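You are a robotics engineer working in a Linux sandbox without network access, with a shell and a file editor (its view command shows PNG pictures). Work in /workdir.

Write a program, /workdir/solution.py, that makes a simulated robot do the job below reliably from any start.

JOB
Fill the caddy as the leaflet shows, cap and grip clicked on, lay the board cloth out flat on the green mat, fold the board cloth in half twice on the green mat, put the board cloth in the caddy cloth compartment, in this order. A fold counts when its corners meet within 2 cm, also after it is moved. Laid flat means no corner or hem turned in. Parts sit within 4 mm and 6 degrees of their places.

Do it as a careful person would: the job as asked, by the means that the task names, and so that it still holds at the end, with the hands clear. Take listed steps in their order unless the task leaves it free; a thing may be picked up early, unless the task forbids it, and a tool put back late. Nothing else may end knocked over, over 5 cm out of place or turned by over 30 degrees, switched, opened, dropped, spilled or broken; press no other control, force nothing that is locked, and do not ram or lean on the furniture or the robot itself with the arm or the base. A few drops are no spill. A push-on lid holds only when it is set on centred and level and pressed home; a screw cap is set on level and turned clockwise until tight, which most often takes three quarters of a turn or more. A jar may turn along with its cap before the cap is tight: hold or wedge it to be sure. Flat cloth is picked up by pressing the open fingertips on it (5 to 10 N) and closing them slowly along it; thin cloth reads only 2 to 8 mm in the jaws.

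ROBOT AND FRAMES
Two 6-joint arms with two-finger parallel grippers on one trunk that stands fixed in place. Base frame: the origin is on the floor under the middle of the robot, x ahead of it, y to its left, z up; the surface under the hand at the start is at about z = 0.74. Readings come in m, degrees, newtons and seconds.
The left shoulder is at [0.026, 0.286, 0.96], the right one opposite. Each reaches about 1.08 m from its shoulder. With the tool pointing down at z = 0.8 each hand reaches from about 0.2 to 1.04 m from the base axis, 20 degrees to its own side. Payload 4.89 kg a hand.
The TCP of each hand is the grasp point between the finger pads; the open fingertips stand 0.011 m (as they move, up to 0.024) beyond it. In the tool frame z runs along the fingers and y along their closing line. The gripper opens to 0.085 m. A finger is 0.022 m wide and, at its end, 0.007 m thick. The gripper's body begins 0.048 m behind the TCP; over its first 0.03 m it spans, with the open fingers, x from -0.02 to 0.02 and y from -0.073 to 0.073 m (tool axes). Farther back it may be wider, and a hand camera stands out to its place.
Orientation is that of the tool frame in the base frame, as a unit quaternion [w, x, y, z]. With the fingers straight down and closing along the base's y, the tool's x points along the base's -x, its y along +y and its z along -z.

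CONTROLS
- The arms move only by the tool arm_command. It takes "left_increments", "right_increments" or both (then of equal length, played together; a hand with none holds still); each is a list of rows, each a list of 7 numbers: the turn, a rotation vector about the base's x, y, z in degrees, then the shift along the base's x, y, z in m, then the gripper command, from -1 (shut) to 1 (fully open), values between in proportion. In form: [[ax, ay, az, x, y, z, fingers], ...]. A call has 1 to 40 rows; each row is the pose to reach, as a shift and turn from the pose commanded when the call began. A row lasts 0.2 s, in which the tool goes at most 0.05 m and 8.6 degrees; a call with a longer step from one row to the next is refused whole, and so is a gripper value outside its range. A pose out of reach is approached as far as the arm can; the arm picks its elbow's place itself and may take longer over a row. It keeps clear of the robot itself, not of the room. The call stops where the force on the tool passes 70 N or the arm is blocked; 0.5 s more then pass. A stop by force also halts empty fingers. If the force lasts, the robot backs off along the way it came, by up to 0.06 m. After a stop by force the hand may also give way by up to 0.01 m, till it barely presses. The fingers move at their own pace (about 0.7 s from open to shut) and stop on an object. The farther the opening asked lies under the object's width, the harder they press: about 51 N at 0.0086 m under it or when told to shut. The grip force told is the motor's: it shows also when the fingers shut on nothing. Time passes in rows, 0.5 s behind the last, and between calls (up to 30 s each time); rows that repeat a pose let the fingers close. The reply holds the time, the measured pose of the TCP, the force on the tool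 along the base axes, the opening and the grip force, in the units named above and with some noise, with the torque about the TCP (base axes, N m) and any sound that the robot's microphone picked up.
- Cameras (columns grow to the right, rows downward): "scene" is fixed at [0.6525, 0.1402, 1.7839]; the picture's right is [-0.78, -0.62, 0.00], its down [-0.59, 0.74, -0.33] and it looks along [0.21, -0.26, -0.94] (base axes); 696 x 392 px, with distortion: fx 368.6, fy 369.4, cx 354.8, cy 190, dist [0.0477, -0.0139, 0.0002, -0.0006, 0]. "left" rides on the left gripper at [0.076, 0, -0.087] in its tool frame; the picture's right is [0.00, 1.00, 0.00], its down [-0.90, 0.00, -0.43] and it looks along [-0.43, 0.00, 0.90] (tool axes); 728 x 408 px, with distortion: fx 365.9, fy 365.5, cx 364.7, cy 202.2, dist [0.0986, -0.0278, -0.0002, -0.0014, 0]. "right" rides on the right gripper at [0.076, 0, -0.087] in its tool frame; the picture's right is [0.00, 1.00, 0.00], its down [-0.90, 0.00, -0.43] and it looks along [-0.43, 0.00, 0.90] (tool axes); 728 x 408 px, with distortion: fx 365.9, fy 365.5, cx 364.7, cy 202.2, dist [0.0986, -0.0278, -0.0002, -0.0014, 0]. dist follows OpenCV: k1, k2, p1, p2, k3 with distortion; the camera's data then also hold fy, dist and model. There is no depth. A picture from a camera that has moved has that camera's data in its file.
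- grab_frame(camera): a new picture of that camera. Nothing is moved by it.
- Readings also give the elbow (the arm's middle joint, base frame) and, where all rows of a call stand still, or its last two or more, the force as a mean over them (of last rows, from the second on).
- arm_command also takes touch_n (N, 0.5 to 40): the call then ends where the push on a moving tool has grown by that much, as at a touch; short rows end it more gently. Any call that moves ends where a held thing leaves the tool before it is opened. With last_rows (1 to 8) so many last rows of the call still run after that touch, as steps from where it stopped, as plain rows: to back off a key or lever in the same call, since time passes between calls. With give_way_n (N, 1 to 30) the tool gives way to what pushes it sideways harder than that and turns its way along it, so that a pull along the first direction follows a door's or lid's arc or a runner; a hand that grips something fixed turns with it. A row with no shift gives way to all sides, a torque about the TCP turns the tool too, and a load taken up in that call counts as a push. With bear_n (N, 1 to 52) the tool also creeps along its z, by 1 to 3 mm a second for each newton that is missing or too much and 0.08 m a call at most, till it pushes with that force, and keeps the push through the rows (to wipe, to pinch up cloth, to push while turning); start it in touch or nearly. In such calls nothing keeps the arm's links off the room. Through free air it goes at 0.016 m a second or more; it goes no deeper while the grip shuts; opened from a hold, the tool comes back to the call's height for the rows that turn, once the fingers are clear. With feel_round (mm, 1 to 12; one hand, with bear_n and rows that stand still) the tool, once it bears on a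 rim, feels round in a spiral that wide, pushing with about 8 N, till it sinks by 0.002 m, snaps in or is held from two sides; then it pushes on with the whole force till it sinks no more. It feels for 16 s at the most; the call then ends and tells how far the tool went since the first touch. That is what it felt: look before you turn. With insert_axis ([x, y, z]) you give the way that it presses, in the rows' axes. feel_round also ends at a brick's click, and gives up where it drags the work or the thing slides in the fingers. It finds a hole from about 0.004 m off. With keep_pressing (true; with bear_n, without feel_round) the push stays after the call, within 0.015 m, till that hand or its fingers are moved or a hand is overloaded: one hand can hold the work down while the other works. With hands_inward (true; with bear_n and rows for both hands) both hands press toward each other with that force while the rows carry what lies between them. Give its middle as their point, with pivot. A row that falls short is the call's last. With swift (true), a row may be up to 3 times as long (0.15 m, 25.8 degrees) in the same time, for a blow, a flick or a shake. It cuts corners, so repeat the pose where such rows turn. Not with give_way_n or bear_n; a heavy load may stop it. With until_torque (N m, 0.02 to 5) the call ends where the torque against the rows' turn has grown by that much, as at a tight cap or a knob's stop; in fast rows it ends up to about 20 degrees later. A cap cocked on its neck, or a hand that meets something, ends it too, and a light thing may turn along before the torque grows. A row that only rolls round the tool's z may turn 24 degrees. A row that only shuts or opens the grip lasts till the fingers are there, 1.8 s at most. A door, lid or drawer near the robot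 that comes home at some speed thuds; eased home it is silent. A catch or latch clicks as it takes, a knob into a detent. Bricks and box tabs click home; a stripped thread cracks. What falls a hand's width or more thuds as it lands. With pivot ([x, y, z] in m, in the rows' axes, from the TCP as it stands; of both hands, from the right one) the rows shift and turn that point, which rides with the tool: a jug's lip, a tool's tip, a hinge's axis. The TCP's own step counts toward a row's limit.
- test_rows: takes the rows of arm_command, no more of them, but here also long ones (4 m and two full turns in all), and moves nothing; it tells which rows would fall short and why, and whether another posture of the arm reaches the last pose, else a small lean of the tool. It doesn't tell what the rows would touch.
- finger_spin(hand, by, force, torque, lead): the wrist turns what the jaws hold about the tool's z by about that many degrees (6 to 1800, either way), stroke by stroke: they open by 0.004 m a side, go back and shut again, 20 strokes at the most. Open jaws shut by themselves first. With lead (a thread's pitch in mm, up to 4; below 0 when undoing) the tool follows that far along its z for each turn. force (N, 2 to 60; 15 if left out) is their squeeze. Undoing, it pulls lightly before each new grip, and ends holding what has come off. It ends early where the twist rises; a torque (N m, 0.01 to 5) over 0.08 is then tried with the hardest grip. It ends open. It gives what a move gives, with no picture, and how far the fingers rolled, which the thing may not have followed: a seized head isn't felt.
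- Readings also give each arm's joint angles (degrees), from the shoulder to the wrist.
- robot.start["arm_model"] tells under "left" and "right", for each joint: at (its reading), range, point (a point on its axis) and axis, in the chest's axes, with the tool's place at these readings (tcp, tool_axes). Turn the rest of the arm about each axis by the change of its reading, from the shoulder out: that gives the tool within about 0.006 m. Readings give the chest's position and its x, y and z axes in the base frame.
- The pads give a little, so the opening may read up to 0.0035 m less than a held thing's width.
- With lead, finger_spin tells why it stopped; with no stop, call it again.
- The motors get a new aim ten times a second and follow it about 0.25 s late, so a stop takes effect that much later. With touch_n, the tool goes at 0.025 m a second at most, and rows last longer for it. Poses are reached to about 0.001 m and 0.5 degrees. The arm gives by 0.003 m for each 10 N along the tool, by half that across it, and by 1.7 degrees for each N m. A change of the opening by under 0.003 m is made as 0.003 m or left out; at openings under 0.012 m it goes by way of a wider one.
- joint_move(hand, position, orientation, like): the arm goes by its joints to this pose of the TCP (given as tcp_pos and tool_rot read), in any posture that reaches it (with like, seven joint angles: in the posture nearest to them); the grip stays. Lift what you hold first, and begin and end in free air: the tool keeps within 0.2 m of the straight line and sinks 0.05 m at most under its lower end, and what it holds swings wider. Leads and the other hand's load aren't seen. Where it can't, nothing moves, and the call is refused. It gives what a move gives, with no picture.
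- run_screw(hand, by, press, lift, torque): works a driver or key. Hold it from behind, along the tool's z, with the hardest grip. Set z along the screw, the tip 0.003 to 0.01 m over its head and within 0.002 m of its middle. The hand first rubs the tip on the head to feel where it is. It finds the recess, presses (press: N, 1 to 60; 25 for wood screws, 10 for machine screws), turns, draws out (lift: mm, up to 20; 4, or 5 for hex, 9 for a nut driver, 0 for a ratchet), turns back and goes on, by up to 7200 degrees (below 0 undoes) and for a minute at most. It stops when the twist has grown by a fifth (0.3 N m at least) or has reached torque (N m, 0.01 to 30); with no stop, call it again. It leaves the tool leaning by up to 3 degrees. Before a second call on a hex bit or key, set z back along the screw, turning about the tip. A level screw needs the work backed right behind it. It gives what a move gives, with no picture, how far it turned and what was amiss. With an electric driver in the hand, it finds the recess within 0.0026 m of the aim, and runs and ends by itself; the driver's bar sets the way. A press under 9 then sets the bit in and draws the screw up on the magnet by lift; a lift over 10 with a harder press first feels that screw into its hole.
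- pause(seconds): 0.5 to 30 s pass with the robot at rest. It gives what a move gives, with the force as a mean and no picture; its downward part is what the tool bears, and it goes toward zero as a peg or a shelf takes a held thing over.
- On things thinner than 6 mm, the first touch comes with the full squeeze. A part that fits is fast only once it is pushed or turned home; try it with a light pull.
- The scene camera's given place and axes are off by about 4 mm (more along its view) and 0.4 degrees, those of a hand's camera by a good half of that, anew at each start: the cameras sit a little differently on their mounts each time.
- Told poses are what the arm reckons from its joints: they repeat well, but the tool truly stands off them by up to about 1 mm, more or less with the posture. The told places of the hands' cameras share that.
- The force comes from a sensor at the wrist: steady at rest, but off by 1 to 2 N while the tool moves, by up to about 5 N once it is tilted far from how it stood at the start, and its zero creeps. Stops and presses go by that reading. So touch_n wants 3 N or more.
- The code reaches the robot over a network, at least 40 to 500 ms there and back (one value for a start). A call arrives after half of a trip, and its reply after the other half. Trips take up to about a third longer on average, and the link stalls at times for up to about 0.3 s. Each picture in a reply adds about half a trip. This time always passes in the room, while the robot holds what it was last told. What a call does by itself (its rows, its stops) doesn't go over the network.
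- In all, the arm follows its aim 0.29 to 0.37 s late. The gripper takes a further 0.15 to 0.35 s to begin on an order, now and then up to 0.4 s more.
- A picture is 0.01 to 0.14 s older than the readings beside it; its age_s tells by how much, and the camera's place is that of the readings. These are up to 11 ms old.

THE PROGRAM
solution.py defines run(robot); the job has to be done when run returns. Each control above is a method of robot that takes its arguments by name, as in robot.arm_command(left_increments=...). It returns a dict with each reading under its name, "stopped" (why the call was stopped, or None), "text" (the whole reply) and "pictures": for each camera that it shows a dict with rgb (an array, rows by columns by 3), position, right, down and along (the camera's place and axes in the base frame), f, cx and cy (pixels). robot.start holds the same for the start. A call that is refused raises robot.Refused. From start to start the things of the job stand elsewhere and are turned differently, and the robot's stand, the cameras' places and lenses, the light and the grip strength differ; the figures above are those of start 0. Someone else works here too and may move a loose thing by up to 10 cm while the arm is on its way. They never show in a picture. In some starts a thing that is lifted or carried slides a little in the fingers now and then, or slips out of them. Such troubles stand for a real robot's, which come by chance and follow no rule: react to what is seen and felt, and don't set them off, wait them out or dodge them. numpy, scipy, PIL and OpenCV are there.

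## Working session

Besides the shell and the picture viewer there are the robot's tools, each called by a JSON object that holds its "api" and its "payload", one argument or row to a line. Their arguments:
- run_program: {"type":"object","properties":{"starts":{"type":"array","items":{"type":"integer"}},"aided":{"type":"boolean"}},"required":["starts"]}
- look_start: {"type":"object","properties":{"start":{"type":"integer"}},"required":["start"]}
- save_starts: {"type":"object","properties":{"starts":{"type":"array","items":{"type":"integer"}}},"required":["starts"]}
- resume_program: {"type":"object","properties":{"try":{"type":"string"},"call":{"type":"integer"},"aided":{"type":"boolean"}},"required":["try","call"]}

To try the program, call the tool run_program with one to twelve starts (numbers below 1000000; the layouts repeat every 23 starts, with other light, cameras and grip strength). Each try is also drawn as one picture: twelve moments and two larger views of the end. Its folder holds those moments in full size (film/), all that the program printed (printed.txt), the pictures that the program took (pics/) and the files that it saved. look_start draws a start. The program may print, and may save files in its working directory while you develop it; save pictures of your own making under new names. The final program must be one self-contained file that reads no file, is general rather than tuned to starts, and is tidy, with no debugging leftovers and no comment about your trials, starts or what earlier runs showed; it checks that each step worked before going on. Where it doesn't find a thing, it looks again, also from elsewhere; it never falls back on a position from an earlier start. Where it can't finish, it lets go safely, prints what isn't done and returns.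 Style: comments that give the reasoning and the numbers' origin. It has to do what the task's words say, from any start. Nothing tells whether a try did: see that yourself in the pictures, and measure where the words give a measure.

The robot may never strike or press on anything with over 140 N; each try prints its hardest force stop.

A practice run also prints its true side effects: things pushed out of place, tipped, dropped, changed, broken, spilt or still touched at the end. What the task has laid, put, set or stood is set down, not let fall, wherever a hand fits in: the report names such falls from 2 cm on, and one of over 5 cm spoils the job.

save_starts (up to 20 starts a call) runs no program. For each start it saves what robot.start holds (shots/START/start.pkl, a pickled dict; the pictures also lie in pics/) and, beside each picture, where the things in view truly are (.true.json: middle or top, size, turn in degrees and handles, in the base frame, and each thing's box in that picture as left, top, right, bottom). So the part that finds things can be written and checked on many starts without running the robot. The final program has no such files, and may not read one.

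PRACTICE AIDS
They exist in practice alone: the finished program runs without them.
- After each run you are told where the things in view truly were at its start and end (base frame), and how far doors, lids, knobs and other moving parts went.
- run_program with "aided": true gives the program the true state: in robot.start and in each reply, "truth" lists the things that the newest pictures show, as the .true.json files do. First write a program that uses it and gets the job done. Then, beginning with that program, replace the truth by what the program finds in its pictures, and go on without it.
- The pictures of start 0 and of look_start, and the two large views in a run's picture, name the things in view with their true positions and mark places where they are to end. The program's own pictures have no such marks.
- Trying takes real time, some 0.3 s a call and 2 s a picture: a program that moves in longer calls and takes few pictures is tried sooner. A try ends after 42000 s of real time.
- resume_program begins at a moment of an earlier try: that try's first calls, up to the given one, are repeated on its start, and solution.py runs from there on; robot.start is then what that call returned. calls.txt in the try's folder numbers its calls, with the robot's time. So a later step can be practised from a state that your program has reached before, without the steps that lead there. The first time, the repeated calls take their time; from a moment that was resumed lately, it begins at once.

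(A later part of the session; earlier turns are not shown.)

```bash
cd /workdir; cat src/a_base.py
```

```text
"""Fill the board-care caddy, then spread, fold and stow the board cloth.

Lengths are in metres, angles in degrees, forces in newtons, all in the base frame.
A pose is a pair (position, rotation matrix).
"""
import re
from collections import namedtuple
from itertools import permutations, product

import cv2
import numpy as np
from scipy.optimize import linear_sum_assignment
from scipy.spatial.transform import Rotation
np.set_printoptions(precision=4, suppress=True, linewidth=170)  #DBG

LEFT, RIGHT = HANDS = ('left', 'right')
SIDE = {LEFT: -1, RIGHT: 1}
TABLE = 0.74
UP, DOWN = np.array([0., 0., 1.]), [0, 0, -1]


class Trouble(Exception):
    """A step that did not work, even after it was tried again."""


# ---------------------------------------------------------------- geometry

def unit(v):
    v = np.asarray(v, float)
    return v / np.maximum(np.linalg.norm(v, axis=-1, keepdims=True), 1e-12)


def norm(v):
    return np.linalg.norm(v, axis=-1)


def turn(vector):
    return Rotation.from_rotvec(vector, degrees=True).as_matrix()


def turn_of(R):
    return Rotation.from_matrix(R).as_rotvec(degrees=True)


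def rx(angle):
    return turn(np.multiply.outer(angle, [1., 0., 0.]))


def ry(angle):
    return turn(np.multiply.outer(angle, [0., 1., 0.]))


def rz(angle):
    return turn(np.multiply.outer(angle, UP))


def at(xy, z):
    return np.array([xy[0], xy[1], z], float)


def bearing(v):
    return np.degrees(np.arctan2(v[1], v[0]))


def heading(angle):
    return np.array([np.cos(np.radians(angle)), np.sin(np.radians(angle))])


def wrap(angle, period=360):
    return (angle + period / 2) % period - period / 2


def grid(*axes):
    """Every combination of the given values, one to a row."""
    return np.stack(np.meshgrid(*axes, indexing='ij'), -1).reshape(-1, len(axes)).astype(float)


def tool(spin=0., lean=0., roll=0.):
    """Fingers down, leaning toward the bearing `spin`, with the camera on the side behind."""
    return rz(spin) @ ry(-np.asarray(lean)) @ rx(roll) @ np.diag([-1., 1., -1.])


# ---------------------------------------------------------------- the arms' shape

# From robot.start["arm_model"]: the first joints stand here, upper arm and forearm span 0.817,
# the wrist is set off by 0.134 and 0.1, and the TCP lies 0.242 beyond it.
BASE = {LEFT: np.array([0.06, 0.42, 0.96]), RIGHT: np.array([0.06, -0.42, 0.96])}
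MAX_STRETCH, MAX_ROLL = 0.806, 172
CAMERA, SIGHT = np.array([0.076, 0., -0.087]), unit([-0.43, 0., 0.90])
OPEN = 0.085


def wrist(hand, p, z):
    """The wrist's centre, the normal of the arm's plane and the middle wrist joint's axis."""
    centre = p - 0.242 * z
    d = centre - BASE[hand]
    offset = np.arcsin(np.minimum(0.134 / np.hypot(d[..., 0], d[..., 1]), 1))
    swing = np.arctan2(d[..., 1], d[..., 0]) - SIDE[hand] * offset
    normal = np.stack([-np.sin(swing), np.cos(swing), 0 * swing], -1)
    return centre, normal, unit(np.cross(z, normal))


def posture(hand, p, R):
    """How far the arm is stretched, and how far its last joint is rolled."""
    z, x = R[..., 2], R[..., 0]
    centre, normal, axis = wrist(hand, p, z)
    stretch = norm(centre - 0.1 * axis - SIDE[hand] * 0.134 * normal - BASE[hand])
    return stretch, np.degrees(np.arctan2((np.cross(axis, x) * z).sum(-1), -(axis * x).sum(-1)))


def in_reach(hand, p, R):
    stretch, roll = posture(hand, p, R)
    return (stretch < MAX_STRETCH) & (abs(roll) < MAX_ROLL)


def rolled(hand, p, z, roll):
    """The orientation that has its fingers along z and the last joint at that roll."""
    x = turn(-z * roll) @ -wrist(hand, p, z)[2]
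    return np.stack([x, np.cross(z, x), z], -1)


def tip(gap):
    """How far the fingertips stand beyond the TCP: they swing on 57 mm links, 11 to 24.5 mm."""
    return -0.0323 + np.sqrt(0.057 ** 2 - (gap / 2 - 0.005) ** 2)


def clearance(hand, p, R, gap, balls):
    """For each pose, the least room between the hand or forearm and the balls (x, y, z, radius)."""
    if not len(balls):
        return np.ones(len(p))
    X = balls[:, :3].astype(np.float32)
    q = ((X - p[:, None]) @ R).astype(np.float32)
    q[..., 1] = abs(q[..., 1])

    def box(low, high):
        return norm(np.maximum(np.maximum(np.float32(low) - q, q - np.float32(high)), 0))

    def link(a, b):
        d, e = X - a[:, None], (b - a)[:, None]
        share = np.clip((d * e).sum(-1) / (e * e).sum(-1), 0, 1)
        return norm(d - share[..., None] * e) - 0.045

    centre, normal, axis = wrist(hand, p, R[..., 2])
    bend = centre - 0.1 * axis
    forearm = bend - SIDE[hand] * 0.134 * normal
    barrel = np.hypot(np.maximum(norm(q[..., :2]) - 0.039, 0),
                      np.maximum(abs(q[..., 2] + 0.18) - 0.105, 0))
    room = np.min([box([-0.011, gap / 2, -0.03], [0.011, gap / 2 + 0.012, tip(gap)]),  # fingers
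                   box([-0.02, 0, -0.08], [0.02, gap / 2 + 0.03, -0.03]),              # knuckles
                   box([0.03, 0, -0.125], [0.10, 0.022, -0.07]),                       # camera
                   box([-0.056, 0, -0.128], [0, 0.018, -0.084]),                       # plug box
                   barrel, link(centre + 0.02 * axis, bend), link(bend, forearm),
                   link(forearm, forearm + 0.2 * unit(BASE[hand] - forearm))], 0)
    return (room - balls[:, 3]).min(1)


def lowest(p, R, gap):
    """The height of the hand's lowest point."""
    corners = np.vstack([grid([-0.011, 0.011], [-gap / 2 - 0.007, gap / 2 + 0.007], [tip(gap)]),
                         grid([-0.02, 0.02], [-gap / 2 - 0.03, gap / 2 + 0.03], [-0.03]),
                         grid([-0.056, 0.10], [-0.022, 0.022], [-0.075]),
                         grid([-0.04, 0.04], [-0.04, 0.04], [-0.08, -0.28])])
    return p[..., 2] + (R[..., 2, :] @ corners.T).min(-1)


# ---------------------------------------------------------------- moving

class Arms:
    """Moves to poses in the base frame, on top of the robot's rows of increments."""

    def __init__(self, robot):
        self.robot, self.last = robot, robot.start
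        self.gap = {hand: OPEN for hand in HANDS}   # the openings asked for
        self.heard = ''
        self.rest = {}      # the rows that a stop has left over

    def pos(self, hand):
        return np.array(self.last[hand + '_tcp_pos'])

    def rot(self, hand):
        return Rotation.from_quat(np.roll(self.last[hand + '_tool_rot'], -1)).as_matrix()

    def pose(self, hand):
        return self.pos(hand), self.rot(hand)

    def opening(self, hand):
        return self.last[hand + '_finger_gap']

    def force(self, hand):
        return np.array(self.last.get(hand + '_mean force', self.last[hand + '_force']))

    def torque(self, hand):
        return np.array(self.last[hand + '_wrist_torque'])

    def send(self, paths, gaps=None, **options):
        """Play one pose to a row for each hand. True if every row was reached."""
        gaps, done = gaps or {}, 0
        count = len(next(iter(paths.values())))
        finished = True
        while done < count and finished:
            rows = {}
            for hand, path in paths.items():
                p0, R0 = self.pose(hand)
                rows[hand] = []
                for k in range(done, min(done + 40, count)):
                    swing = turn_of(path[k][1] @ R0.T)
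                    if norm(swing) > 165:   # a rotation vector would jump at half a turn
                        break
                    gap = gaps[hand][k] if hand in gaps else self.gap[hand]
                    rows[hand].append([*map(float, swing), *map(float, path[k][0] - p0),
                                       float(np.clip(2 * gap / OPEN - 1, -1, 1))])
            size = min(map(len, rows.values()))
            self.last = self.robot.arm_command(
                **{hand + '_increments': rows[hand][:size] for hand in rows}, **options)
            stop = re.search(r'row (\d+)', self.last['stopped'] or '')
            done += int(stop[1]) - 1 if stop else size
            self.heard += ''.join(line for line in self.last['text'].splitlines() if 'heard' in line)
            finished = not self.last['stopped'] and 'out of reach' not in self.last['text']
            self.tell(options)  #DBG
        self.gap.update({hand: gaps[hand][-1] for hand in gaps})
        self.rest = {hand: path[done:] for hand, path in paths.items()}
        return finished

    def tell(self, options):  #DBG
        for l in self.last['text'].split('\n'):  #DBG
            if 'force on the tool changed' in l or ('touch_n' in options and 'touch' in l and 'sound' not in l): continue  #DBG
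            if any(w in l for w in ('reach', 'sound', 'heard', 'stopped', 'click', 'went', 'left the', 'meet')): dbg('   !', self.last['time'], l[:230])  #DBG

    def go(self, ways, step=0.045, hold=0, ease=False, **options):
        """Move each hand through its poses in straight lines, `step` to a row.

        The last joint's roll is blended, so that it never winds past its end. `hold` rows of
        standing still follow. An orientation of None keeps the one before.
        """
        ways = {hand: [way] if isinstance(way, tuple) else way for hand, way in ways.items()}
        paths = {hand: [] for hand in ways}
        now = {hand: self.pose(hand) for hand in ways}
        for leg in zip(*ways.values()):
            goal = {hand: (np.array(p, float), now[hand][1] if R is None else R)
                    for hand, (p, R) in zip(ways, leg)}
            rolls = {hand: (posture(hand, *now[hand])[1], posture(hand, *goal[hand])[1])
                     for hand in ways}
            count = 1
            for hand in ways:
                length = norm(goal[hand][0] - now[hand][0])
                swing = np.degrees(np.arccos(min(1, now[hand][1][:, 2] @ goal[hand][1][:, 2])))
                # A row may turn by 8.6 degrees; the arm's own swing adds to the roll.
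                count = max(count, length / step,
                            (abs(rolls[hand][1] - rolls[hand][0]) + swing) / 7.5 + 15 * length)
            count = int(np.ceil(count * (1.5 if ease else 1)))
            for hand in ways:
                (p0, R0), (p1, R1), (roll0, roll1) = now[hand], goal[hand], rolls[hand]
                for t in np.arange(1, count + 1) / count:
                    t = t * t * (3 - 2 * t) if ease else t
                    p, z = p0 + t * (p1 - p0), unit(R0[:, 2] + t * (R1[:, 2] - R0[:, 2]))
                    paths[hand].append((p, rolled(hand, p, z, roll0 + t * (roll1 - roll0))))
            now = goal
        return self.send({hand: path + path[-1:] * hold for hand, path in paths.items()}, **options)

    def move(self, hand, *poses, **options):
        return self.go({hand: list(poses)}, **options)

    def travel(self, hand, *poses):
        """Move through free air, and come to rest."""
        if not self.move(hand, *poses, hold=1) and self.last['stopped']:
            raise Trouble(f'the {hand} hand was stopped on its way')

    def shift(self, hand, by, **options):
        return self.move(hand, (self.pos(hand) + by, None), **options)

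    def grip(self, gaps, rows=1, hold=0, **options):
        """Bring the jaws to these openings, evenly over so many rows."""
        steps = {hand: [*np.linspace(self.gap[hand], gap, rows + 1)[1:], *[gap] * hold]
                 for hand, gap in gaps.items()}
        return self.send({hand: [self.pose(hand)] * (rows + hold) for hand in gaps}, steps, **options)

    def picture(self, camera):
        reply = self.robot.grab_frame(camera=camera)
        self.truth = reply.get('truth')  #DBG
        keep(self, reply['pictures'][camera], camera)  #DBG
        return reply['pictures'][camera]
```

```bash
cd /workdir; sed -n 1,330p src/f_cloth.py
```

```text
# ---------------------------------------------------------------- spreading, folding, stowing

BITE = 0.04     # the opening with which the cloth is pinched
FINGER = 0.011  # half a finger's width


def tips(xyz, R, gap=0.):
    """The pose that has the middle between the fingertips at this point."""
    return np.array(xyz, float) - tip(gap) * R[:, 2], R


def hovering(xy, R, gap, distance=0.14):
    """From where the fingers come down on a spot: along their own axis, which keeps the two arms apart."""
    return tips(at(xy, MAT_Z) - distance * R[:, 2], R, gap)


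class Pair:
    """The hands as one body: for each, its fingertips' place from their middle and its orientation."""

    def __init__(self, hands):
        self.hands = hands

    @classmethod
    def abreast(cls, width, spin, lean):
        return cls({hand: (np.array([0, -SIDE[hand] * width / 2, 0]), tool(SIDE[hand] * spin, lean))
                    for hand in HANDS})

    def poses(self, x, y, z, tilt=0., spin=0.):
        """The hands' poses, with the fingers tilted forward by at least that, and more for reach."""
        for more in range(0, 40, 2):
            swing = ry(-tilt - more) @ rz(spin)
            poses = {hand: tips([x, y, z] + swing @ place, swing @ R) for hand, (place, R) in self.hands.items()}
            if all(posture(hand, *pose)[0] < MAX_STRETCH for hand, pose in poses.items()):
                break
        if more: dbg('   more tilt', x, y, z, tilt, more)  #DBG
        return poses

    def ways(self, stops):
        poses = [self.poses(*stop) for stop in stops]
        return {hand: [pose[hand] for pose in poses] for hand in self.hands}


class Spoilt(Exception):
    """A move went wrong, and the cloth has to be looked at anew."""


class Cloth:
    def __init__(self, arms, eyes, kit):
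        self.arms, self.eyes, self.kit = arms, eyes, kit
        self.seen = None    # its latest outline
        self.tried = []     # where corners were pinched

    @property
    def y(self):
        return self.eyes.mat.p[1]

    # ---- looking

    def park(self, hand):
        if norm(self.arms.pos(hand) - PARK[hand][0]) > 0.01:
            self.arms.gap[hand] = OPEN
            self.arms.travel(hand, PARK[hand])

    def calibrate(self):
        """Three views of the mat's edges tell how the left camera sits on its mount."""
        self.park(RIGHT)
        self.eyes.find_mat()
        pictures = self.eyes.around(LEFT, self.eyes.mat.p, 0.42, (90, 0, -90))
        self.eyes.mat = fit(self.eyes.mat, pictures, STANDING, reaches=(12, 8, 5, 3, 2.5), calibrate=True)
        dbg('mat', self.eyes.mat.p, self.eyes.mat.yaw, self.eyes.mat.match, self.eyes.mounts[LEFT])  #DBG

    def view(self, target, distance):
        """The hand that is nearer to the target, and its picture from above; the other keeps out of the way."""
        hand, other = (LEFT, RIGHT) if target[1] > self.y - 0.12 else (RIGHT, LEFT)
        self.park(other)
        self.arms.gap[hand] = OPEN
        return hand, self.eyes.look(hand, at(target, TABLE), SIDE[hand] * 90, distance)

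    def whereabouts(self):
        plan = Plan([TABLE_EDGE - 0.05, self.y - 0.7], [1.15, self.y + 0.8], 0.004)
        for y in (0.2, -0.1, -0.4, 0.5):
            _, picture = self.view([0.8, self.y + y], 0.52)
            for patch in plan.patches(plan.votes([picture], 'orange', MAT_Z) > 0.5, 0.004, 0.01):
                return patch.mean(0)
        raise Trouble('the cloth is nowhere to be seen')

    def look(self, target, distance, z=MAT_Z + 0.001):
        """Get the cloth's whole outline. Returns the hand that saw it."""
        for _ in range(5):
            hand, picture = self.view(target, distance)
            plan = Plan(np.subtract(target[:2], 0.3), np.add(target[:2], 0.3), 0.001)
            mask = plan.votes([picture], 'orange', z) > 0.5
            mask = cv2.morphologyEx(np.uint8(mask), cv2.MORPH_CLOSE, plan.disc(0.002))
            if mask.sum() * plan.cell ** 2 < 0.004:
                target = self.whereabouts()
                continue
            self.seen = Outline(plan, mask)
            self.audit(picture, plan, z)  #DBG
            shown = cv2.erode(picture.sample(plan.where(picture, z), picture.free), plan.disc(0.003), borderValue=0)
            if plan.read(shown, self.seen.xy).all():
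                return hand
            target, distance = self.seen.middle, min(distance + 0.06, 0.58)
        raise Trouble('the cloth cannot be seen as a whole')

    def truth(self, tag, camera=None):  #DBG
        if camera and self.arms.robot.start.get('truth'): self.arms.picture(camera)  #DBG
        for t in self.arms.truth or ():  #DBG
            if t['name'] == 'board cloth':  #DBG
                C = np.array(t['own_corners']); self.C = C; d = sorted(norm(a - b) for i, a in enumerate(C) for b in C[:i])  #DBG
                dbg('TRUE', tag, '%.0f' % self.arms.last['time'], C.round(3).tolist(), 'open', t['lies_open'], 'top', t['top_z'], 'pairs', (np.array(d) * 1000).round().astype(int).tolist())  #DBG
                return d  #DBG

    def audit(self, picture, plan, z):  #DBG
        o = self.seen; self.C = np.zeros((0, 3)); self.truth('look')  #DBG
        dbg('  seen area %.4f' % o.area, 'quad', o.quad.round(3).tolist(), 'sides', (o.sides * 1000).round().astype(int), 'missing', (o.missing * 1000).round().astype(int))  #DBG
        im = np.clip(picture.sample(plan.where(picture, z))[::-1, ::-1, ::-1] * 190, 0, 255).astype(np.uint8).copy()  #DBG
        px = lambda q: (int(len(im[0]) - 1 - (q[1] - plan.low[1]) / plan.cell), int(len(im) - 1 - (q[0] - plan.low[0]) / plan.cell))  #DBG
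        for k, q in enumerate(self.C): cv2.circle(im, px(q), 5, (255, 0, 0), -1)  #DBG
        cv2.imwrite('t%03d.png' % _N[0], im)  #DBG

    # ---- the hands' moves

    def fingertips(self, hand):
        return self.arms.pos(hand) + tip(0) * self.arms.rot(hand)[:, 2]

    def orientation(self, hand, places, spins, leans, gap):
        """The orientation nearest to the first spin and lean in which the hand gets to all the places."""
        options = [(abs(spin - spins[0]) + 0.7 * abs(lean - leans[0]), tool(spin, lean))
                   for spin in spins for lean in leans]
        obstacles = self.eyes.obstacles()
        for _, R in sorted(options, key=lambda option: option[0]):
            p = np.array([pose[0] for xy in places for pose in (tips(at(xy, TABLE), R, gap), hovering(xy, R, gap))])
            Rs = np.tile(R, (len(p), 1, 1))
            if in_reach(hand, p, Rs).all() and clearance(hand, p, Rs, gap, obstacles).min() > 0.006:
                return R
        return None

    def touch(self, spots, gap, over=0.016, distance=0.14):
        """Set the fingertips down on these spots: for each hand a place and an orientation."""
        arms = self.arms
        if any(R is None for _, R in spots.values()):
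            raise Spoilt
        arms.gap.update({hand: gap for hand in spots})
        if not arms.go({hand: [hovering(xy, R, gap, distance), tips(at(xy, MAT_Z + over), R, gap)]
                        for hand, (xy, R) in spots.items()}, hold=1):
            raise Spoilt
        for hand, (xy, R) in spots.items():
            arms.move(hand, tips(at(xy, TABLE - 0.005), R, gap), touch_n=4)

    def holding(self, hand):
        """The jaws read 0 when they are empty, 0.002 on a single ridge of cloth and 0.008 on a wad."""
        return 0.001 < self.arms.opening(hand) < 0.012

    def pinch(self, hands):
        """Close slowly while pressing on the cloth, which rises in a ridge between the fingers."""
        for rows, force in ((5, 8), (3, 4)):    # weak jaws stick on the mat until the push is eased
            self.arms.grip({hand: 0 for hand in hands}, rows=rows, hold=2, bear_n=force, insert_axis=DOWN)
            dbg('  pinched', [(h, self.fingertips(h).round(4).tolist(), self.arms.opening(h)) for h in hands])  #DBG
            if max(map(self.arms.opening, hands)) < 0.0045:
                break
        if not all(map(self.holding, hands)):
            raise Spoilt

    def carry(self, ways, **options):
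        arms = self.arms
        done = arms.go(ways, **options)
        for _ in range(3):      # a wad that gives in the jaws stops the move too
            if 'left the tool' in (arms.last['stopped'] or '') and all(map(self.holding, ways)):
                done = arms.send(arms.rest)
        if not done or not all(map(self.holding, ways)):
            dbg('LOST', [self.arms.opening(h) for h in ways], self.arms.last['stopped'])  #DBG
            raise Spoilt

    def let_go(self, gap, back):
        """Open, draw the fingers out of the cloth that way, and rise."""
        arms = self.arms
        arms.grip({hand: gap for hand in back}, rows=2)
        arms.go({hand: [(arms.pos(hand) + back[hand], None), (arms.pos(hand) + back[hand] + 0.1 * UP, None)]
                 for hand in back}, step=0.025)

    def along_fingers(self):
        return {hand: -0.04 * self.arms.rot(hand)[:, 2] for hand in HANDS}

    def lay_down(self, trailing):
        """After a slip: set down on the table whatever the hands still hold, and let go."""
        arms = self.arms
        held = [hand for hand in HANDS if self.holding(hand)]
        for hand in HANDS:
            if hand not in held and norm(arms.pos(hand) - PARK[hand][0]) > 0.01:
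                self.let_go(0.05, {hand: 0.01 * UP})
                self.park(hand)
        if trailing and len(held) == 1 and self.fingertips(held[0])[2] > 0.79:
            self.trail(held[0])
        elif held:
            down = min(0.765 - min(self.fingertips(hand)[2] for hand in held), 0)
            arms.go({hand: (arms.pos(hand) + down * UP, None) for hand in held}, step=0.02, touch_n=15)
            self.let_go(0.05, {hand: 0.01 * UP for hand in held})

    # ---- spreading

    def corner_grip(self, hand, corner, depth):
        """Leaning back a little, the fingers press with their inner edge, where the corner is wide enough."""
        xy = corner.xy + depth * corner.into
        R = self.orientation(hand, [xy], [bearing(corner.into)], (-4, -10, -16, -22, 6, 14, 22), BITE)
        return None if R is None or xy[0] < TABLE_EDGE + 0.03 else (xy, R)

    def take_corner(self, corners):
        """Pinch the first of these corners that is in reach and was not just tried. Returns it and the hand."""
        corners = sorted(corners, key=lambda corner: any(norm(corner.xy - xy) < 0.02 for xy in self.tried[-2:]))
        for corner, hand in product([*corners, *self.seen.spots()], HANDS):
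            grips = [self.corner_grip(hand, corner, depth) for depth in (0.022, 0.035)]
            if None not in grips:
                break
        else:
            raise Trouble('the cloth is out of reach')
        self.tried.append(corner.xy)
        self.park(RIGHT if hand == LEFT else LEFT)
        for xy, R in grips:
            self.touch({hand: (xy, R)}, BITE, over=0.06)
            try:
                self.pinch([hand])
                self.carry({hand: tips(at(xy, TABLE + 0.04), R)}, step=0.015, hold=1)
                return corner, hand
            except Spoilt:
                self.let_go(BITE, {hand: 0.01 * UP})
        raise Spoilt

    def open_out(self):
        """Draw a corner at one side away from the heap's long axis: its pleats open like a fan."""
        seen = self.seen
        middle, along = rectangle(seen.xy)
        home = np.array([0.78, self.y])

        def outward(corner):
            return heading(along + 90) * np.sign((corner.xy - middle) @ heading(along + 90))

        def worth(corner):
            return ((corner.xy - middle + 0.3 * (home - middle)) @ outward(corner)
                    - 0.3 * abs((corner.xy - middle) @ heading(along)) - 0.0012 * max(corner.angle - 105, 0))

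        corner, hand = self.take_corner(sorted(seen.corners(), key=worth, reverse=True))
        start = corner.xy
        end = np.clip(start + 0.24 * unit(outward(corner) + 9 * (home - start)), home - [0.1, 0.1], home + [0.1, 0.3])
        dbg('OPEN OUT', hand, start, end)  #DBG
        R = self.orientation(hand, [end], bearing(start - end) + np.array([0, 30, -30, 60, -60, 90, -90, 135, -135, 180]),
                             (0, 10, -10, 20, -20, 30), 0)
        if R is None:
            raise Spoilt
        self.carry({hand: [tips(at(end, TABLE + 0.03), R), tips(at(end, MAT_Z + 0.008), R)]}, step=0.025)
        self.let_go(0.05, {hand: 0.02 * UP})
        return (seen.middle + end) / 2

    def trail(self, hand):
        """Let it hang at full length (its diagonal is 0.41), and lay it down in a line.

        What touches down first hung lowest, so that end of the line is a true corner. The left hand
        lays it aslant, with that end where it reaches best.
        """
        arms = self.arms
        start, end = ([0.88, 0.38], [0.67, 0.02]) if hand == LEFT else ([0.88, self.y], [0.66, self.y + 0.05])
        alone = Pair({hand: (np.zeros(3), tool())})
        p = arms.pos(hand)
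        above = at(p + 0.05 * unit(BASE[hand] - p), max(p[2], 0.98))    # the reach is shorter up there
        self.carry({hand: [(above, None), alone.poses(*start, 1.18, 35)[hand]]}, step=0.03, hold=5)
        self.carry(alone.ways([(*start, 1.14, 35), (*end, 0.765, 10)]), step=0.025)
        self.let_go(0.05, {hand: 0.02 * UP})
        return np.add(start, end) / 2

    def shake_out(self):
        """Hang it from an outlying corner; from a true one, that leaves it with nothing but pleats."""
        middle = self.seen.xy.mean(0)
        _, hand = self.take_corner(sorted(self.seen.corners(), key=lambda corner: (
            -norm(corner.xy - middle) - 0.5 * (corner.xy - middle) @ heading(60))))
        dbg('SHAKE OUT', hand)  #DBG
        return self.trail(hand)

    def end_grips(self):
        """Grips on two opposite corners: only those can lie so far apart."""
        pairs = [(a, b) for a, b in permutations(self.seen.corners(), 2)
                 if norm(a.xy - b.xy) > 0.355 and a.xy[1] - b.xy[1] > 0.15]
        for ends in sorted(pairs, key=lambda ends: -norm(ends[0].xy - ends[1].xy)):
            grips = {hand: self.corner_grip(hand, corner, 0.028) for hand, corner in zip(HANDS, ends)}
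            if None not in grips.values():
                return grips

    def hem_grip(self, hand, stretch, inward):
        """A grip near the start of this stretch of border that raises a ridge along it."""
        for k in range(18, 80, 4):
            along = unit(stretch[k + 40] - stretch[k - 8])
            across = inward * np.array([-along[1], along[0]])
            xy = stretch[k] + (0.008 + BITE / 2) * across
            # Both fingers have to be on the cloth with their whole width.
            if all(self.seen.depth(xy + side * (BITE / 2 + 0.002) * across - FINGER * along) > 0.004 for side in (-1, 1)):
                R = self.orientation(hand, [xy], bearing(along) + np.array([0, 12, -12, 24, -24]),
                                     (12, 6, 18, 0, 24, -6, -12, -18), BITE)
                return None if R is None else (xy, R)

    def hem_grips(self):
        """Grips on both ends of a hem, if one is to be seen that the hands reach."""
        if self.seen.area < 0.031:
            return None     # a heap's border is all folds
        # What hung free in the last lay is now on the far side.
        hems = [hem for hem in self.seen.hems() if hem[0] < 3.5 and hem[1][:, 0].min() > TABLE_EDGE + 0.04]
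        for odd, stretch in sorted(hems, key=lambda hem: hem[0] - 6 * hem[1][:, 0].mean()):
            ends = sorted([(stretch, 1), (stretch[::-1], -1)], key=lambda end: -end[0][0, 1])
            grips = {hand: self.hem_grip(hand, *end) for hand, end in zip(HANDS, ends)}
            dbg('hem %.1f' % odd, [e[0][0].round(3).tolist() for e in ends], [g is not None for g in grips.values()])  #DBG
            # One behind the other, the hands would be in each other's way.
            if None not in grips.values() and grips[LEFT][0][1] - grips[RIGHT][0][1] > 0.07:
                return grips

    def stretch(self):
        """Draw the hands apart until the held edge is taut; returns a width that is just slack."""
        arms = self.arms

        def pull():
            return (arms.force(RIGHT)[1] - arms.force(LEFT)[1]) / 2

        slack = pull()
        for _ in range(30):
            width = self.fingertips(LEFT)[1] - self.fingertips(RIGHT)[1]
            if pull() - slack > 3.5 or width > 0.38:
                break
            self.carry({hand: (arms.pos(hand) - [0, SIDE[hand] * 0.004, 0], None) for hand in HANDS}, hold=2)
        dbg('  stretched', width, pull() - slack, [arms.opening(h) for h in HANDS])  #DBG
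        return width - 0.006

    def hang_and_lay(self, grips):
        """Lift the cloth with both hands, stretch it, and lay it toward the robot.
```

```bash
cd /workdir; sed -n 330,590p src/f_cloth.py
```

```text
        Dragged on, it unrolls what is tucked under at its far end. A held hem is let go beyond
        the table's edge, where it falls open.
        """
        arms = self.arms
        self.touch(grips, BITE, over=0.035)
        self.pinch(HANDS)
        width = norm(self.fingertips(LEFT) - self.fingertips(RIGHT))
        self.carry({hand: (arms.pos(hand) + 0.06 * UP, None) for hand in HANDS}, step=0.015, hold=1)
        self.carry(Pair.abreast(width - 0.015, 90, 15).poses(0.8, max(self.y, 0.06), 1.07, 15), step=0.03, hold=3)
        width = self.stretch()
        pair, y = Pair.abreast(width, 90, 15), max(self.y, width / 2 - 0.11)    # the right hand keeps off the caddy
        self.truth('hanging', 'scene')  #DBG
        self.carry(pair.ways([(0.98, y, 1.05, 45)]), step=0.03, hold=3, ease=True)
        self.carry(pair.ways([(0.93, y, 0.98, 45), (0.82, y, 0.86, 45), (0.67, y, 0.775, 40)]), step=0.025, hold=1)
        # Only a sheet that lies open, or did so before, has weight enough on the table to stay there.
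        plan = Plan([0.7, y - 0.25], [1.05, y + 0.25], 0.003)
        area = plan.votes([self.eyes.snap('scene')], 'orange', MAT_Z).sum() * plan.cell ** 2
        dbg('  lying %.4f' % area)  #DBG
        if area > 0.055 or (self.seen.area > 0.062 and 0.22 < width < 0.28):
            self.carry(pair.ways([(TABLE_EDGE - 0.04, y, 0.75, 45)]), step=0.025, hold=1)
        self.let_go(0.03, self.along_fingers())

    def draw_onto_mat(self):
        """Press lightly on its far corners, and draw it along until the near hem is on the mat.

        Leaning fingers press with their rear edge, which takes the cloth along; flat tips slide on it.
        Then they glide on over the corners' tips, which may have curled up.
        """
        arms, seen, spots, shifts = self.arms, self.seen, {}, {}
        for hand, corner in ((LEFT, FAR_LEFT), (RIGHT, FAR_RIGHT)):
            start, end = seen.inside(corner, 0.026), np.array([0.938, self.y - SIDE[hand] * (seen.sides[2] / 2 - 0.025)])
            R = self.orientation(hand, [start, end + [FINGER + 0.022, 0]], SIDE[hand] * np.array([15, 0]), range(30, 46, 3), 0)
            spots[hand], shifts[hand] = (start + [FINGER, 0], R), at(end - start, 0)
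        self.touch(spots, 0)
        arms.go({hand: (arms.pos(hand) + shifts[hand], None) for hand in HANDS},
                step=0.008, hold=2, bear_n=4, insert_axis=DOWN)
        self.truth('drawn', 'scene')  #DBG
        arms.go({hand: [(arms.pos(hand) + [out, -SIDE[hand] * out, up], None)
                        for out, up in ((0, 0.004), (0, 0.004), (0.02, 0.004), (0.02, 0))] for hand in HANDS}, step=0.006, hold=2)
        self.truth('ironed', 'scene')  #DBG
        arms.go({hand: [(arms.pos(hand) + 0.03 * UP, None), (arms.pos(hand) + [-0.05, 0, 0.15], None)] for hand in HANDS})

    def on_mat(self):
        return self.eyes.on_mat(np.c_[self.seen.quad, np.full(4, MAT_Z)], 0).all()

    def spread(self):
        self.look(self.whereabouts() if self.seen is None else [0.78, self.y], 0.45)
        for _ in range(50):
            seen, target = self.seen, np.array([0.78, self.y])
            if self.arms.last['time'] > CAP: raise Trouble('time cap')  #DBG
            whole, sharp = abs(seen.sides - CLOTH) < 0.009, seen.missing < 0.007
            if whole.all() and sharp.all() and self.on_mat():
                return
            try:
                if whole[2] and sharp[2:].all() and seen.quad[2:, 0].max() < 0.87 and seen.area > 0.055:
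                    dbg('DRAW')  #DBG
                    self.draw_onto_mat()
                elif grips := self.hem_grips() or self.end_grips():
                    dbg('HANG', norm(grips[LEFT][0] - grips[RIGHT][0]))  #DBG
                    self.hang_and_lay(grips)
                elif not self.tried and seen.middle[1] > self.y:
                    target = seen.middle
                    target = self.open_out()
                else:
                    target = seen.middle
                    target = self.shake_out()
            except Spoilt:
                dbg('spoilt')  #DBG
                self.settle()
            self.look(target, 0.52)
        raise Trouble('the cloth does not lie flat')

    def settle(self):
        try:
            self.lay_down(trailing=True)
        except Spoilt:      # the other hand lost it too
            self.lay_down(trailing=False)

    # ---- folding

    def fold_once(self):
        """Lift it by both ends of its middle line, so that it hangs double, and lay it down."""
        quad, y = self.seen.quad, self.y
        ends = {LEFT: quad[[NEAR_LEFT, FAR_LEFT]].mean(0), RIGHT: quad[[NEAR_RIGHT, FAR_RIGHT]].mean(0)}
        across = unit(ends[LEFT] - ends[RIGHT])
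        spots = {hand: ends[hand] + SIDE[hand] * 0.02 * across for hand in HANDS}
        lean = next(lean for lean in range(10, 40, 2) if in_reach(RIGHT, *tips(at(spots[RIGHT], 0.9), tool(90, lean))))
        self.touch({hand: (spots[hand], tool(bearing(SIDE[hand] * across), lean)) for hand in HANDS}, BITE)
        self.pinch(HANDS)
        pair = Pair.abreast(norm(self.fingertips(LEFT) - self.fingertips(RIGHT)), 90, lean)
        self.carry(pair.ways([(quad[:, 0].mean() + 0.02, y, 0.85), (0.87, y, 0.9)]), step=0.02, hold=2)
        self.carry(pair.ways([(0.87, y, 0.885, 10), (0.8, y, 0.825, 20), (0.73, y, 0.77, 40), (0.7, y, 0.753, 45)]),
                   step=0.02, hold=1)
        self.let_go(0.025, self.along_fingers())
        self.look([0.77, y], 0.42)
        dbg('FOLD1', np.round(self.truth('fold1') or [], 3)[:2])  #DBG
        whole = abs(self.seen.sides - [CLOTH, 0.148] * 2) < [0.012, 0.007] * 2
        if not (whole.all() and self.seen.missing[2:].max() < 0.0075 and self.on_mat()):
            raise Spoilt

    def bare_lower_hem(self, hem, out, R):
        """Push the upper layer back by a few millimetres. Returns where the lower one ends, and how much of it shows."""
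        arms = self.arms
        for push in (0.008, 0.01, 0.012, 0.015, 0.018, 0.022, None):   # it springs back by about half
            arms.move(LEFT, (arms.pos(LEFT) + 0.012 * UP, None), tips(at(hem + 0.003 * out, MAT_Z + 0.013), R, BITE), hold=2)
            hem, strip = bared_strip(self.eyes.snap(LEFT), hem, out)
            dbg('  strip', hem, strip, loud=LAB); self.truth('bared')  #DBG
            if 0.0038 < strip < 0.012:
                return hem, strip
            if push is None or strip >= 0.012:
                raise Spoilt
            self.touch({LEFT: (hem - (strip + 0.014 - FINGER) * out, R)}, BITE, distance=0.025)
            arms.shift(LEFT, at((strip - push) * out, 0), step=0.003, hold=1, bear_n=5, insert_axis=DOWN)

    def pinch_hems(self, hem, out):
        """Fingers that press on two layers pinch only the upper one; a ridge in the lower one raises both."""
        arms, R = self.arms, tool(bearing(-out), -3)
        arms.gap[LEFT] = BITE
        arms.travel(LEFT, hovering(hem, R, BITE))
        hem, strip = self.bare_lower_hem(hem, out, R)
        lean = pick('lean', *LEANS)
        edge, leaning = hem - min(0.0008 + strip / 2, 0.005) * out, tool(bearing(-out), -lean)
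        xy, z = edge + FINGER * heading(lean)[0] * out, FINGER * heading(lean)[1]
        arms.move(LEFT, tips(at(xy, MAT_Z + z + 0.008), leaning, BITE), hold=1)
        arms.move(LEFT, tips(at(xy, TABLE + z - 0.005), leaning, BITE), touch_n=4)
        self.truth('set', LEFT)  #DBG
        for rows, force in ((5, 8), (3, 4)):
            arms.grip({LEFT: 0}, rows=rows, hold=2, bear_n=force, insert_axis=DOWN)
            if arms.opening(LEFT) < 0.0055: break
        dbg('  ridge', arms.opening(LEFT), loud=LAB); self.truth('ridge', LEFT)  #DBG
        arms.shift(LEFT, 0.005 * UP, step=0.003)
        arms.grip({LEFT: 0.03}, rows=2)
        inside = hem - (strip + 0.012) * out
        arms.move(LEFT, (arms.pos(LEFT) + 0.015 * UP, None), tips(at(inside, MAT_Z + 0.022), R, 0.03), tips(at(inside, MAT_Z + 0.0055), R, 0.01), step=0.01, hold=1)
        self.truth('astride', LEFT)  #DBG
        arms.grip({LEFT: 0}, rows=4, hold=2)
        dbg('  regrip', arms.opening(LEFT), arms.force(LEFT), loud=LAB); self.truth('regrip', LEFT)  #DBG
        if not self.holding(LEFT):
            raise Spoilt

    def fold_again(self):
        """Lift it by both ends of its short middle line, turn it, and lay it down."""
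        arms, quad = self.arms, self.seen.quad
        middle, out = quad.mean(0), unit(quad[2:].mean(0) - quad[:2].mean(0))
        crease, R = self.seen.crossing(middle, -out), tool(bearing(out), 25)
        self.pinch_hems(self.seen.crossing(middle, out), out)
        arms.gap[RIGHT] = 0.036
        # The right hand comes in low, because its wrist would meet the left one on the way down.
        arms.travel(RIGHT, hovering(crease - 0.05 * out - [0, 0.1], R, 0.036), hovering(crease - 0.02 * out, R, 0.036, 0.05))
        self.touch({RIGHT: (crease + 0.021 * out, R)}, 0.036, over=0.02, distance=0.035)
        self.pinch([RIGHT])
        self.truth('pinched', LEFT)  #DBG
        ends = {hand: self.fingertips(hand) for hand in HANDS}
        middle, back = (ends[LEFT] + ends[RIGHT]) / 2, rz(-bearing(out))
        close = 0.002
        pair = Pair({hand: (back @ (ends[hand] - middle) + [SIDE[hand] * close / 2, 0, 0], ry(-SIDE[hand] * 80 * max(close, 0)) @ back @ arms.rot(hand)) for hand in HANDS})
        # As far right as the mat and the caddy allow, since the right arm has the longer way.
        y = np.clip(self.eyes.things['caddy'].p[1] + 0.33, self.y - 0.07, self.y + 0.07)
        self.carry(pair.ways([(*middle[:2], 0.9, 0, bearing(out))]), step=0.02, hold=2)
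        self.carry(pair.ways([(*(middle[:2] + t * ([0.88, y] - middle[:2])), 0.9, 15 * t, 90 * t)
                              for t in np.linspace(0, 1, 7)[1:]]), hold=2)
        self.truth('turned', 'scene')  #DBG
        self.carry(pair.ways([(x, y, z, tilt, 90) for x, z, tilt in [
            (0.9, 0.875, 20), (0.885, 0.865, 20), (0.84, 0.856, 20), (0.79, 0.82, 30), (0.745, 0.777, 40),
            (0.715, 0.76, 45)]]), step=0.015, hold=1)
        self.truth('laid', 'scene')  #DBG
        self.let_go(0.025, {hand: 0.04 * unit([-1, 0, 1]) for hand in HANDS})
        top, shift = self.inspect([0.77, y], MAT_Z, 'FOLD2')
        if shift is not None and norm(shift) > 0.02:
            raise Spoilt

    def inspect(self, target, floor, tag):
        """Where the folded cloth's top corner is, and how far it has to go; None, if all four corners meet."""
        hand = self.look(target, 0.3, floor + 0.004)
        seen = self.seen
        d = self.truth(tag)  #DBG
        if seen.area > 0.0245 or (abs(seen.sides - 0.148) > 0.025).any():
            dbg(tag, 'gross')  #DBG
            raise Spoilt
        # From beyond the corner the camera looks into the gaps between the layers.
        pictures = [self.eyes.look(hand, at(seen.quad[FAR_LEFT] + beyond, TABLE), 135, 0.3) for beyond in (0.03, 0.12)]
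        top, lower = stack_corners(pictures, seen.quad[FAR_LEFT], floor)
        dbg('VIEW', _N[0] - 1, hand, floor, seen.quad[FAR_LEFT])  #DBG
        dbg(tag, '%.0f' % self.arms.last['time'], 'est %.0f' % (1000 * norm(top - lower)), ((top - lower) * 1000).round().astype(int), (1000 * seen.spans).round().astype(int), 'true %.0f' % (1000 * d[-1]) if d else '')  #DBG
        # A corner that is hidden under the others has taken its cloth along, which sticks out opposite.
        # Laid true, the stack measures 0.151 by 0.148.
        excess = seen.spans - [0.151, 0.148]
        if norm(top - lower) < 0.016 and excess.max() < 0.0062:
            return top, None
        inside = (lower - top)[:2] - [0.002, 0.005]     # the outer layers are that much shorter
        return top, np.where(inside > 0.006, inside, -np.maximum(excess, 0))

    def stroke(self, xy, shift):
        """Smooth the top layer at this spot, and take it along by so much; the mat holds the bottom one."""
        arms, spot, R = self.arms, xy + [FINGER, 0], tool(0, 15)
        arms.travel(LEFT, hovering(spot, R, OPEN, 0.2))
        self.touch({LEFT: (spot, R)}, 0, over=0.025)
        arms.shift(LEFT, at(shift, 0), step=0.004, hold=2, bear_n=4, insert_axis=DOWN)
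        arms.travel(LEFT, (arms.pos(LEFT) + 0.03 * UP, None), hovering(spot, R, 0, 0.2))

    # ---- stowing

    def take_spine(self):
        """One finger of each hand holds the stack down, while the other sweeps its spine up against it."""
        arms, quad = self.arms, self.seen.quad
        spin = bearing(quad[NEAR_LEFT] - quad[NEAR_RIGHT]) - 90
        inside = pick('inside', *INSIDE)
        pair, gap, ahead = Pair.abreast(0.118, 90, 8), inside + 0.01, at(heading(spin), 0)
        middle = at(quad[:2].mean(0) - [0, 0.003], MAT_Z) + (inside - gap / 2) * ahead
        swing = rz(spin) @ ry(-pick('tilt', *TILTS))
        arms.go(Pair.abreast(0.22, 90, 15).poses(*middle[:2], 0.93))
        self.touch({hand: (middle + swing @ place, swing @ R) for hand, (place, R) in pair.hands.items()}, gap, over=0.02)
        shares = np.minimum(np.arange(1, 10) / 7, 1)
        arms.send({hand: [(arms.pos(hand) + gap / 2 * share * ahead, arms.rot(hand)) for share in shares] for hand in HANDS},
                  {hand: gap * (1 - shares) for hand in HANDS}, bear_n=6, insert_axis=DOWN)
        dbg('  scooped', [arms.opening(h) for h in HANDS], loud=LAB); self.truth('scooped', LEFT)  #DBG
        x, y, _ = np.mean([self.fingertips(hand) for hand in HANDS], 0)
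        self.carry(pair.ways([(x + 0.01, y, 0.79, 10, spin), (x + 0.05, y, 0.86, 15, 0), (x + 0.09, y, 0.92, 20, 0)]), step=0.02, hold=2)
        self.truth('lifted', LEFT)  #DBG
        return pair

    def stow(self):
        """Lift the folded cloth by its spine, and lay it into the compartment."""
        arms = self.arms
        self.park(LEFT)
        self.kit.see_caddy()
        self.kit.park_caddy()
        self.park(RIGHT)
        x, y = self.eyes.things['caddy'].place(COMPARTMENT)[:2]
        wall = x + 0.099
        pair = self.take_spine()
        y -= 0.003
        self.carry(pair.ways([(wall - 0.05, y, 0.92, 25)]), step=0.03, hold=2, ease=True)
        self.truth('over', LEFT)  #DBG
        V = dict(T=[(-0.05, 0.895, 28), (-0.016, 0.89, 30), (-0.02, 0.862, 30), (-0.085, 0.858, 28), (-0.125, 0.83, 28), (-0.155, 0.8, 28), (-0.17, 0.782, 28), (-0.166, 0.762, 30)],
                 B=[(-0.04, 0.975, 32), (0.03, 0.97, 42), (0.03, 0.97, 42), (0.025, 0.925, 40), (-0.03, 0.9, 35), (-0.08, 0.85, 30), (-0.13, 0.8, 30), (-0.166, 0.775, 30), (-0.166, 0.762, 30)])
        for k, v in enumerate(_RNG.permutation(list(LAYS))):
            if k: self.carry(pair.ways([(wall - 0.12, y, 0.84, 30), (wall - 0.05, y, 0.92, 25)]), step=0.02, hold=2)
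            self.carry(pair.ways([(wall + a, y, z, tilt) for a, z, tilt in V[v]]), step=0.013, hold=1)
            self.truth('lay' + v, LEFT)  #DBG
        self.let_go(0.018, {hand: np.array([-0.016, 0, 0.034]) for hand in HANDS})
        if self.inspect([x, y], TABLE + CADDY_FLOOR, 'STOWED')[1] is not None:
            raise Spoilt

    def put_away(self):
        self.calibrate()
        for _ in range(30):
            self.spread()
            dbg('FLAT %.0f' % self.arms.last['time'])  #DBG
            try:
                self.fold_once()
                self.fold_again()
                self.stow()
                dbg('ACCEPTED')  #DBG
                if LOOP: continue  #DBG
                return
            except Spoilt:
                dbg('SPOILT')  #DBG
                self.settle()
        raise Trouble('the cloth is not folded and stowed')
```

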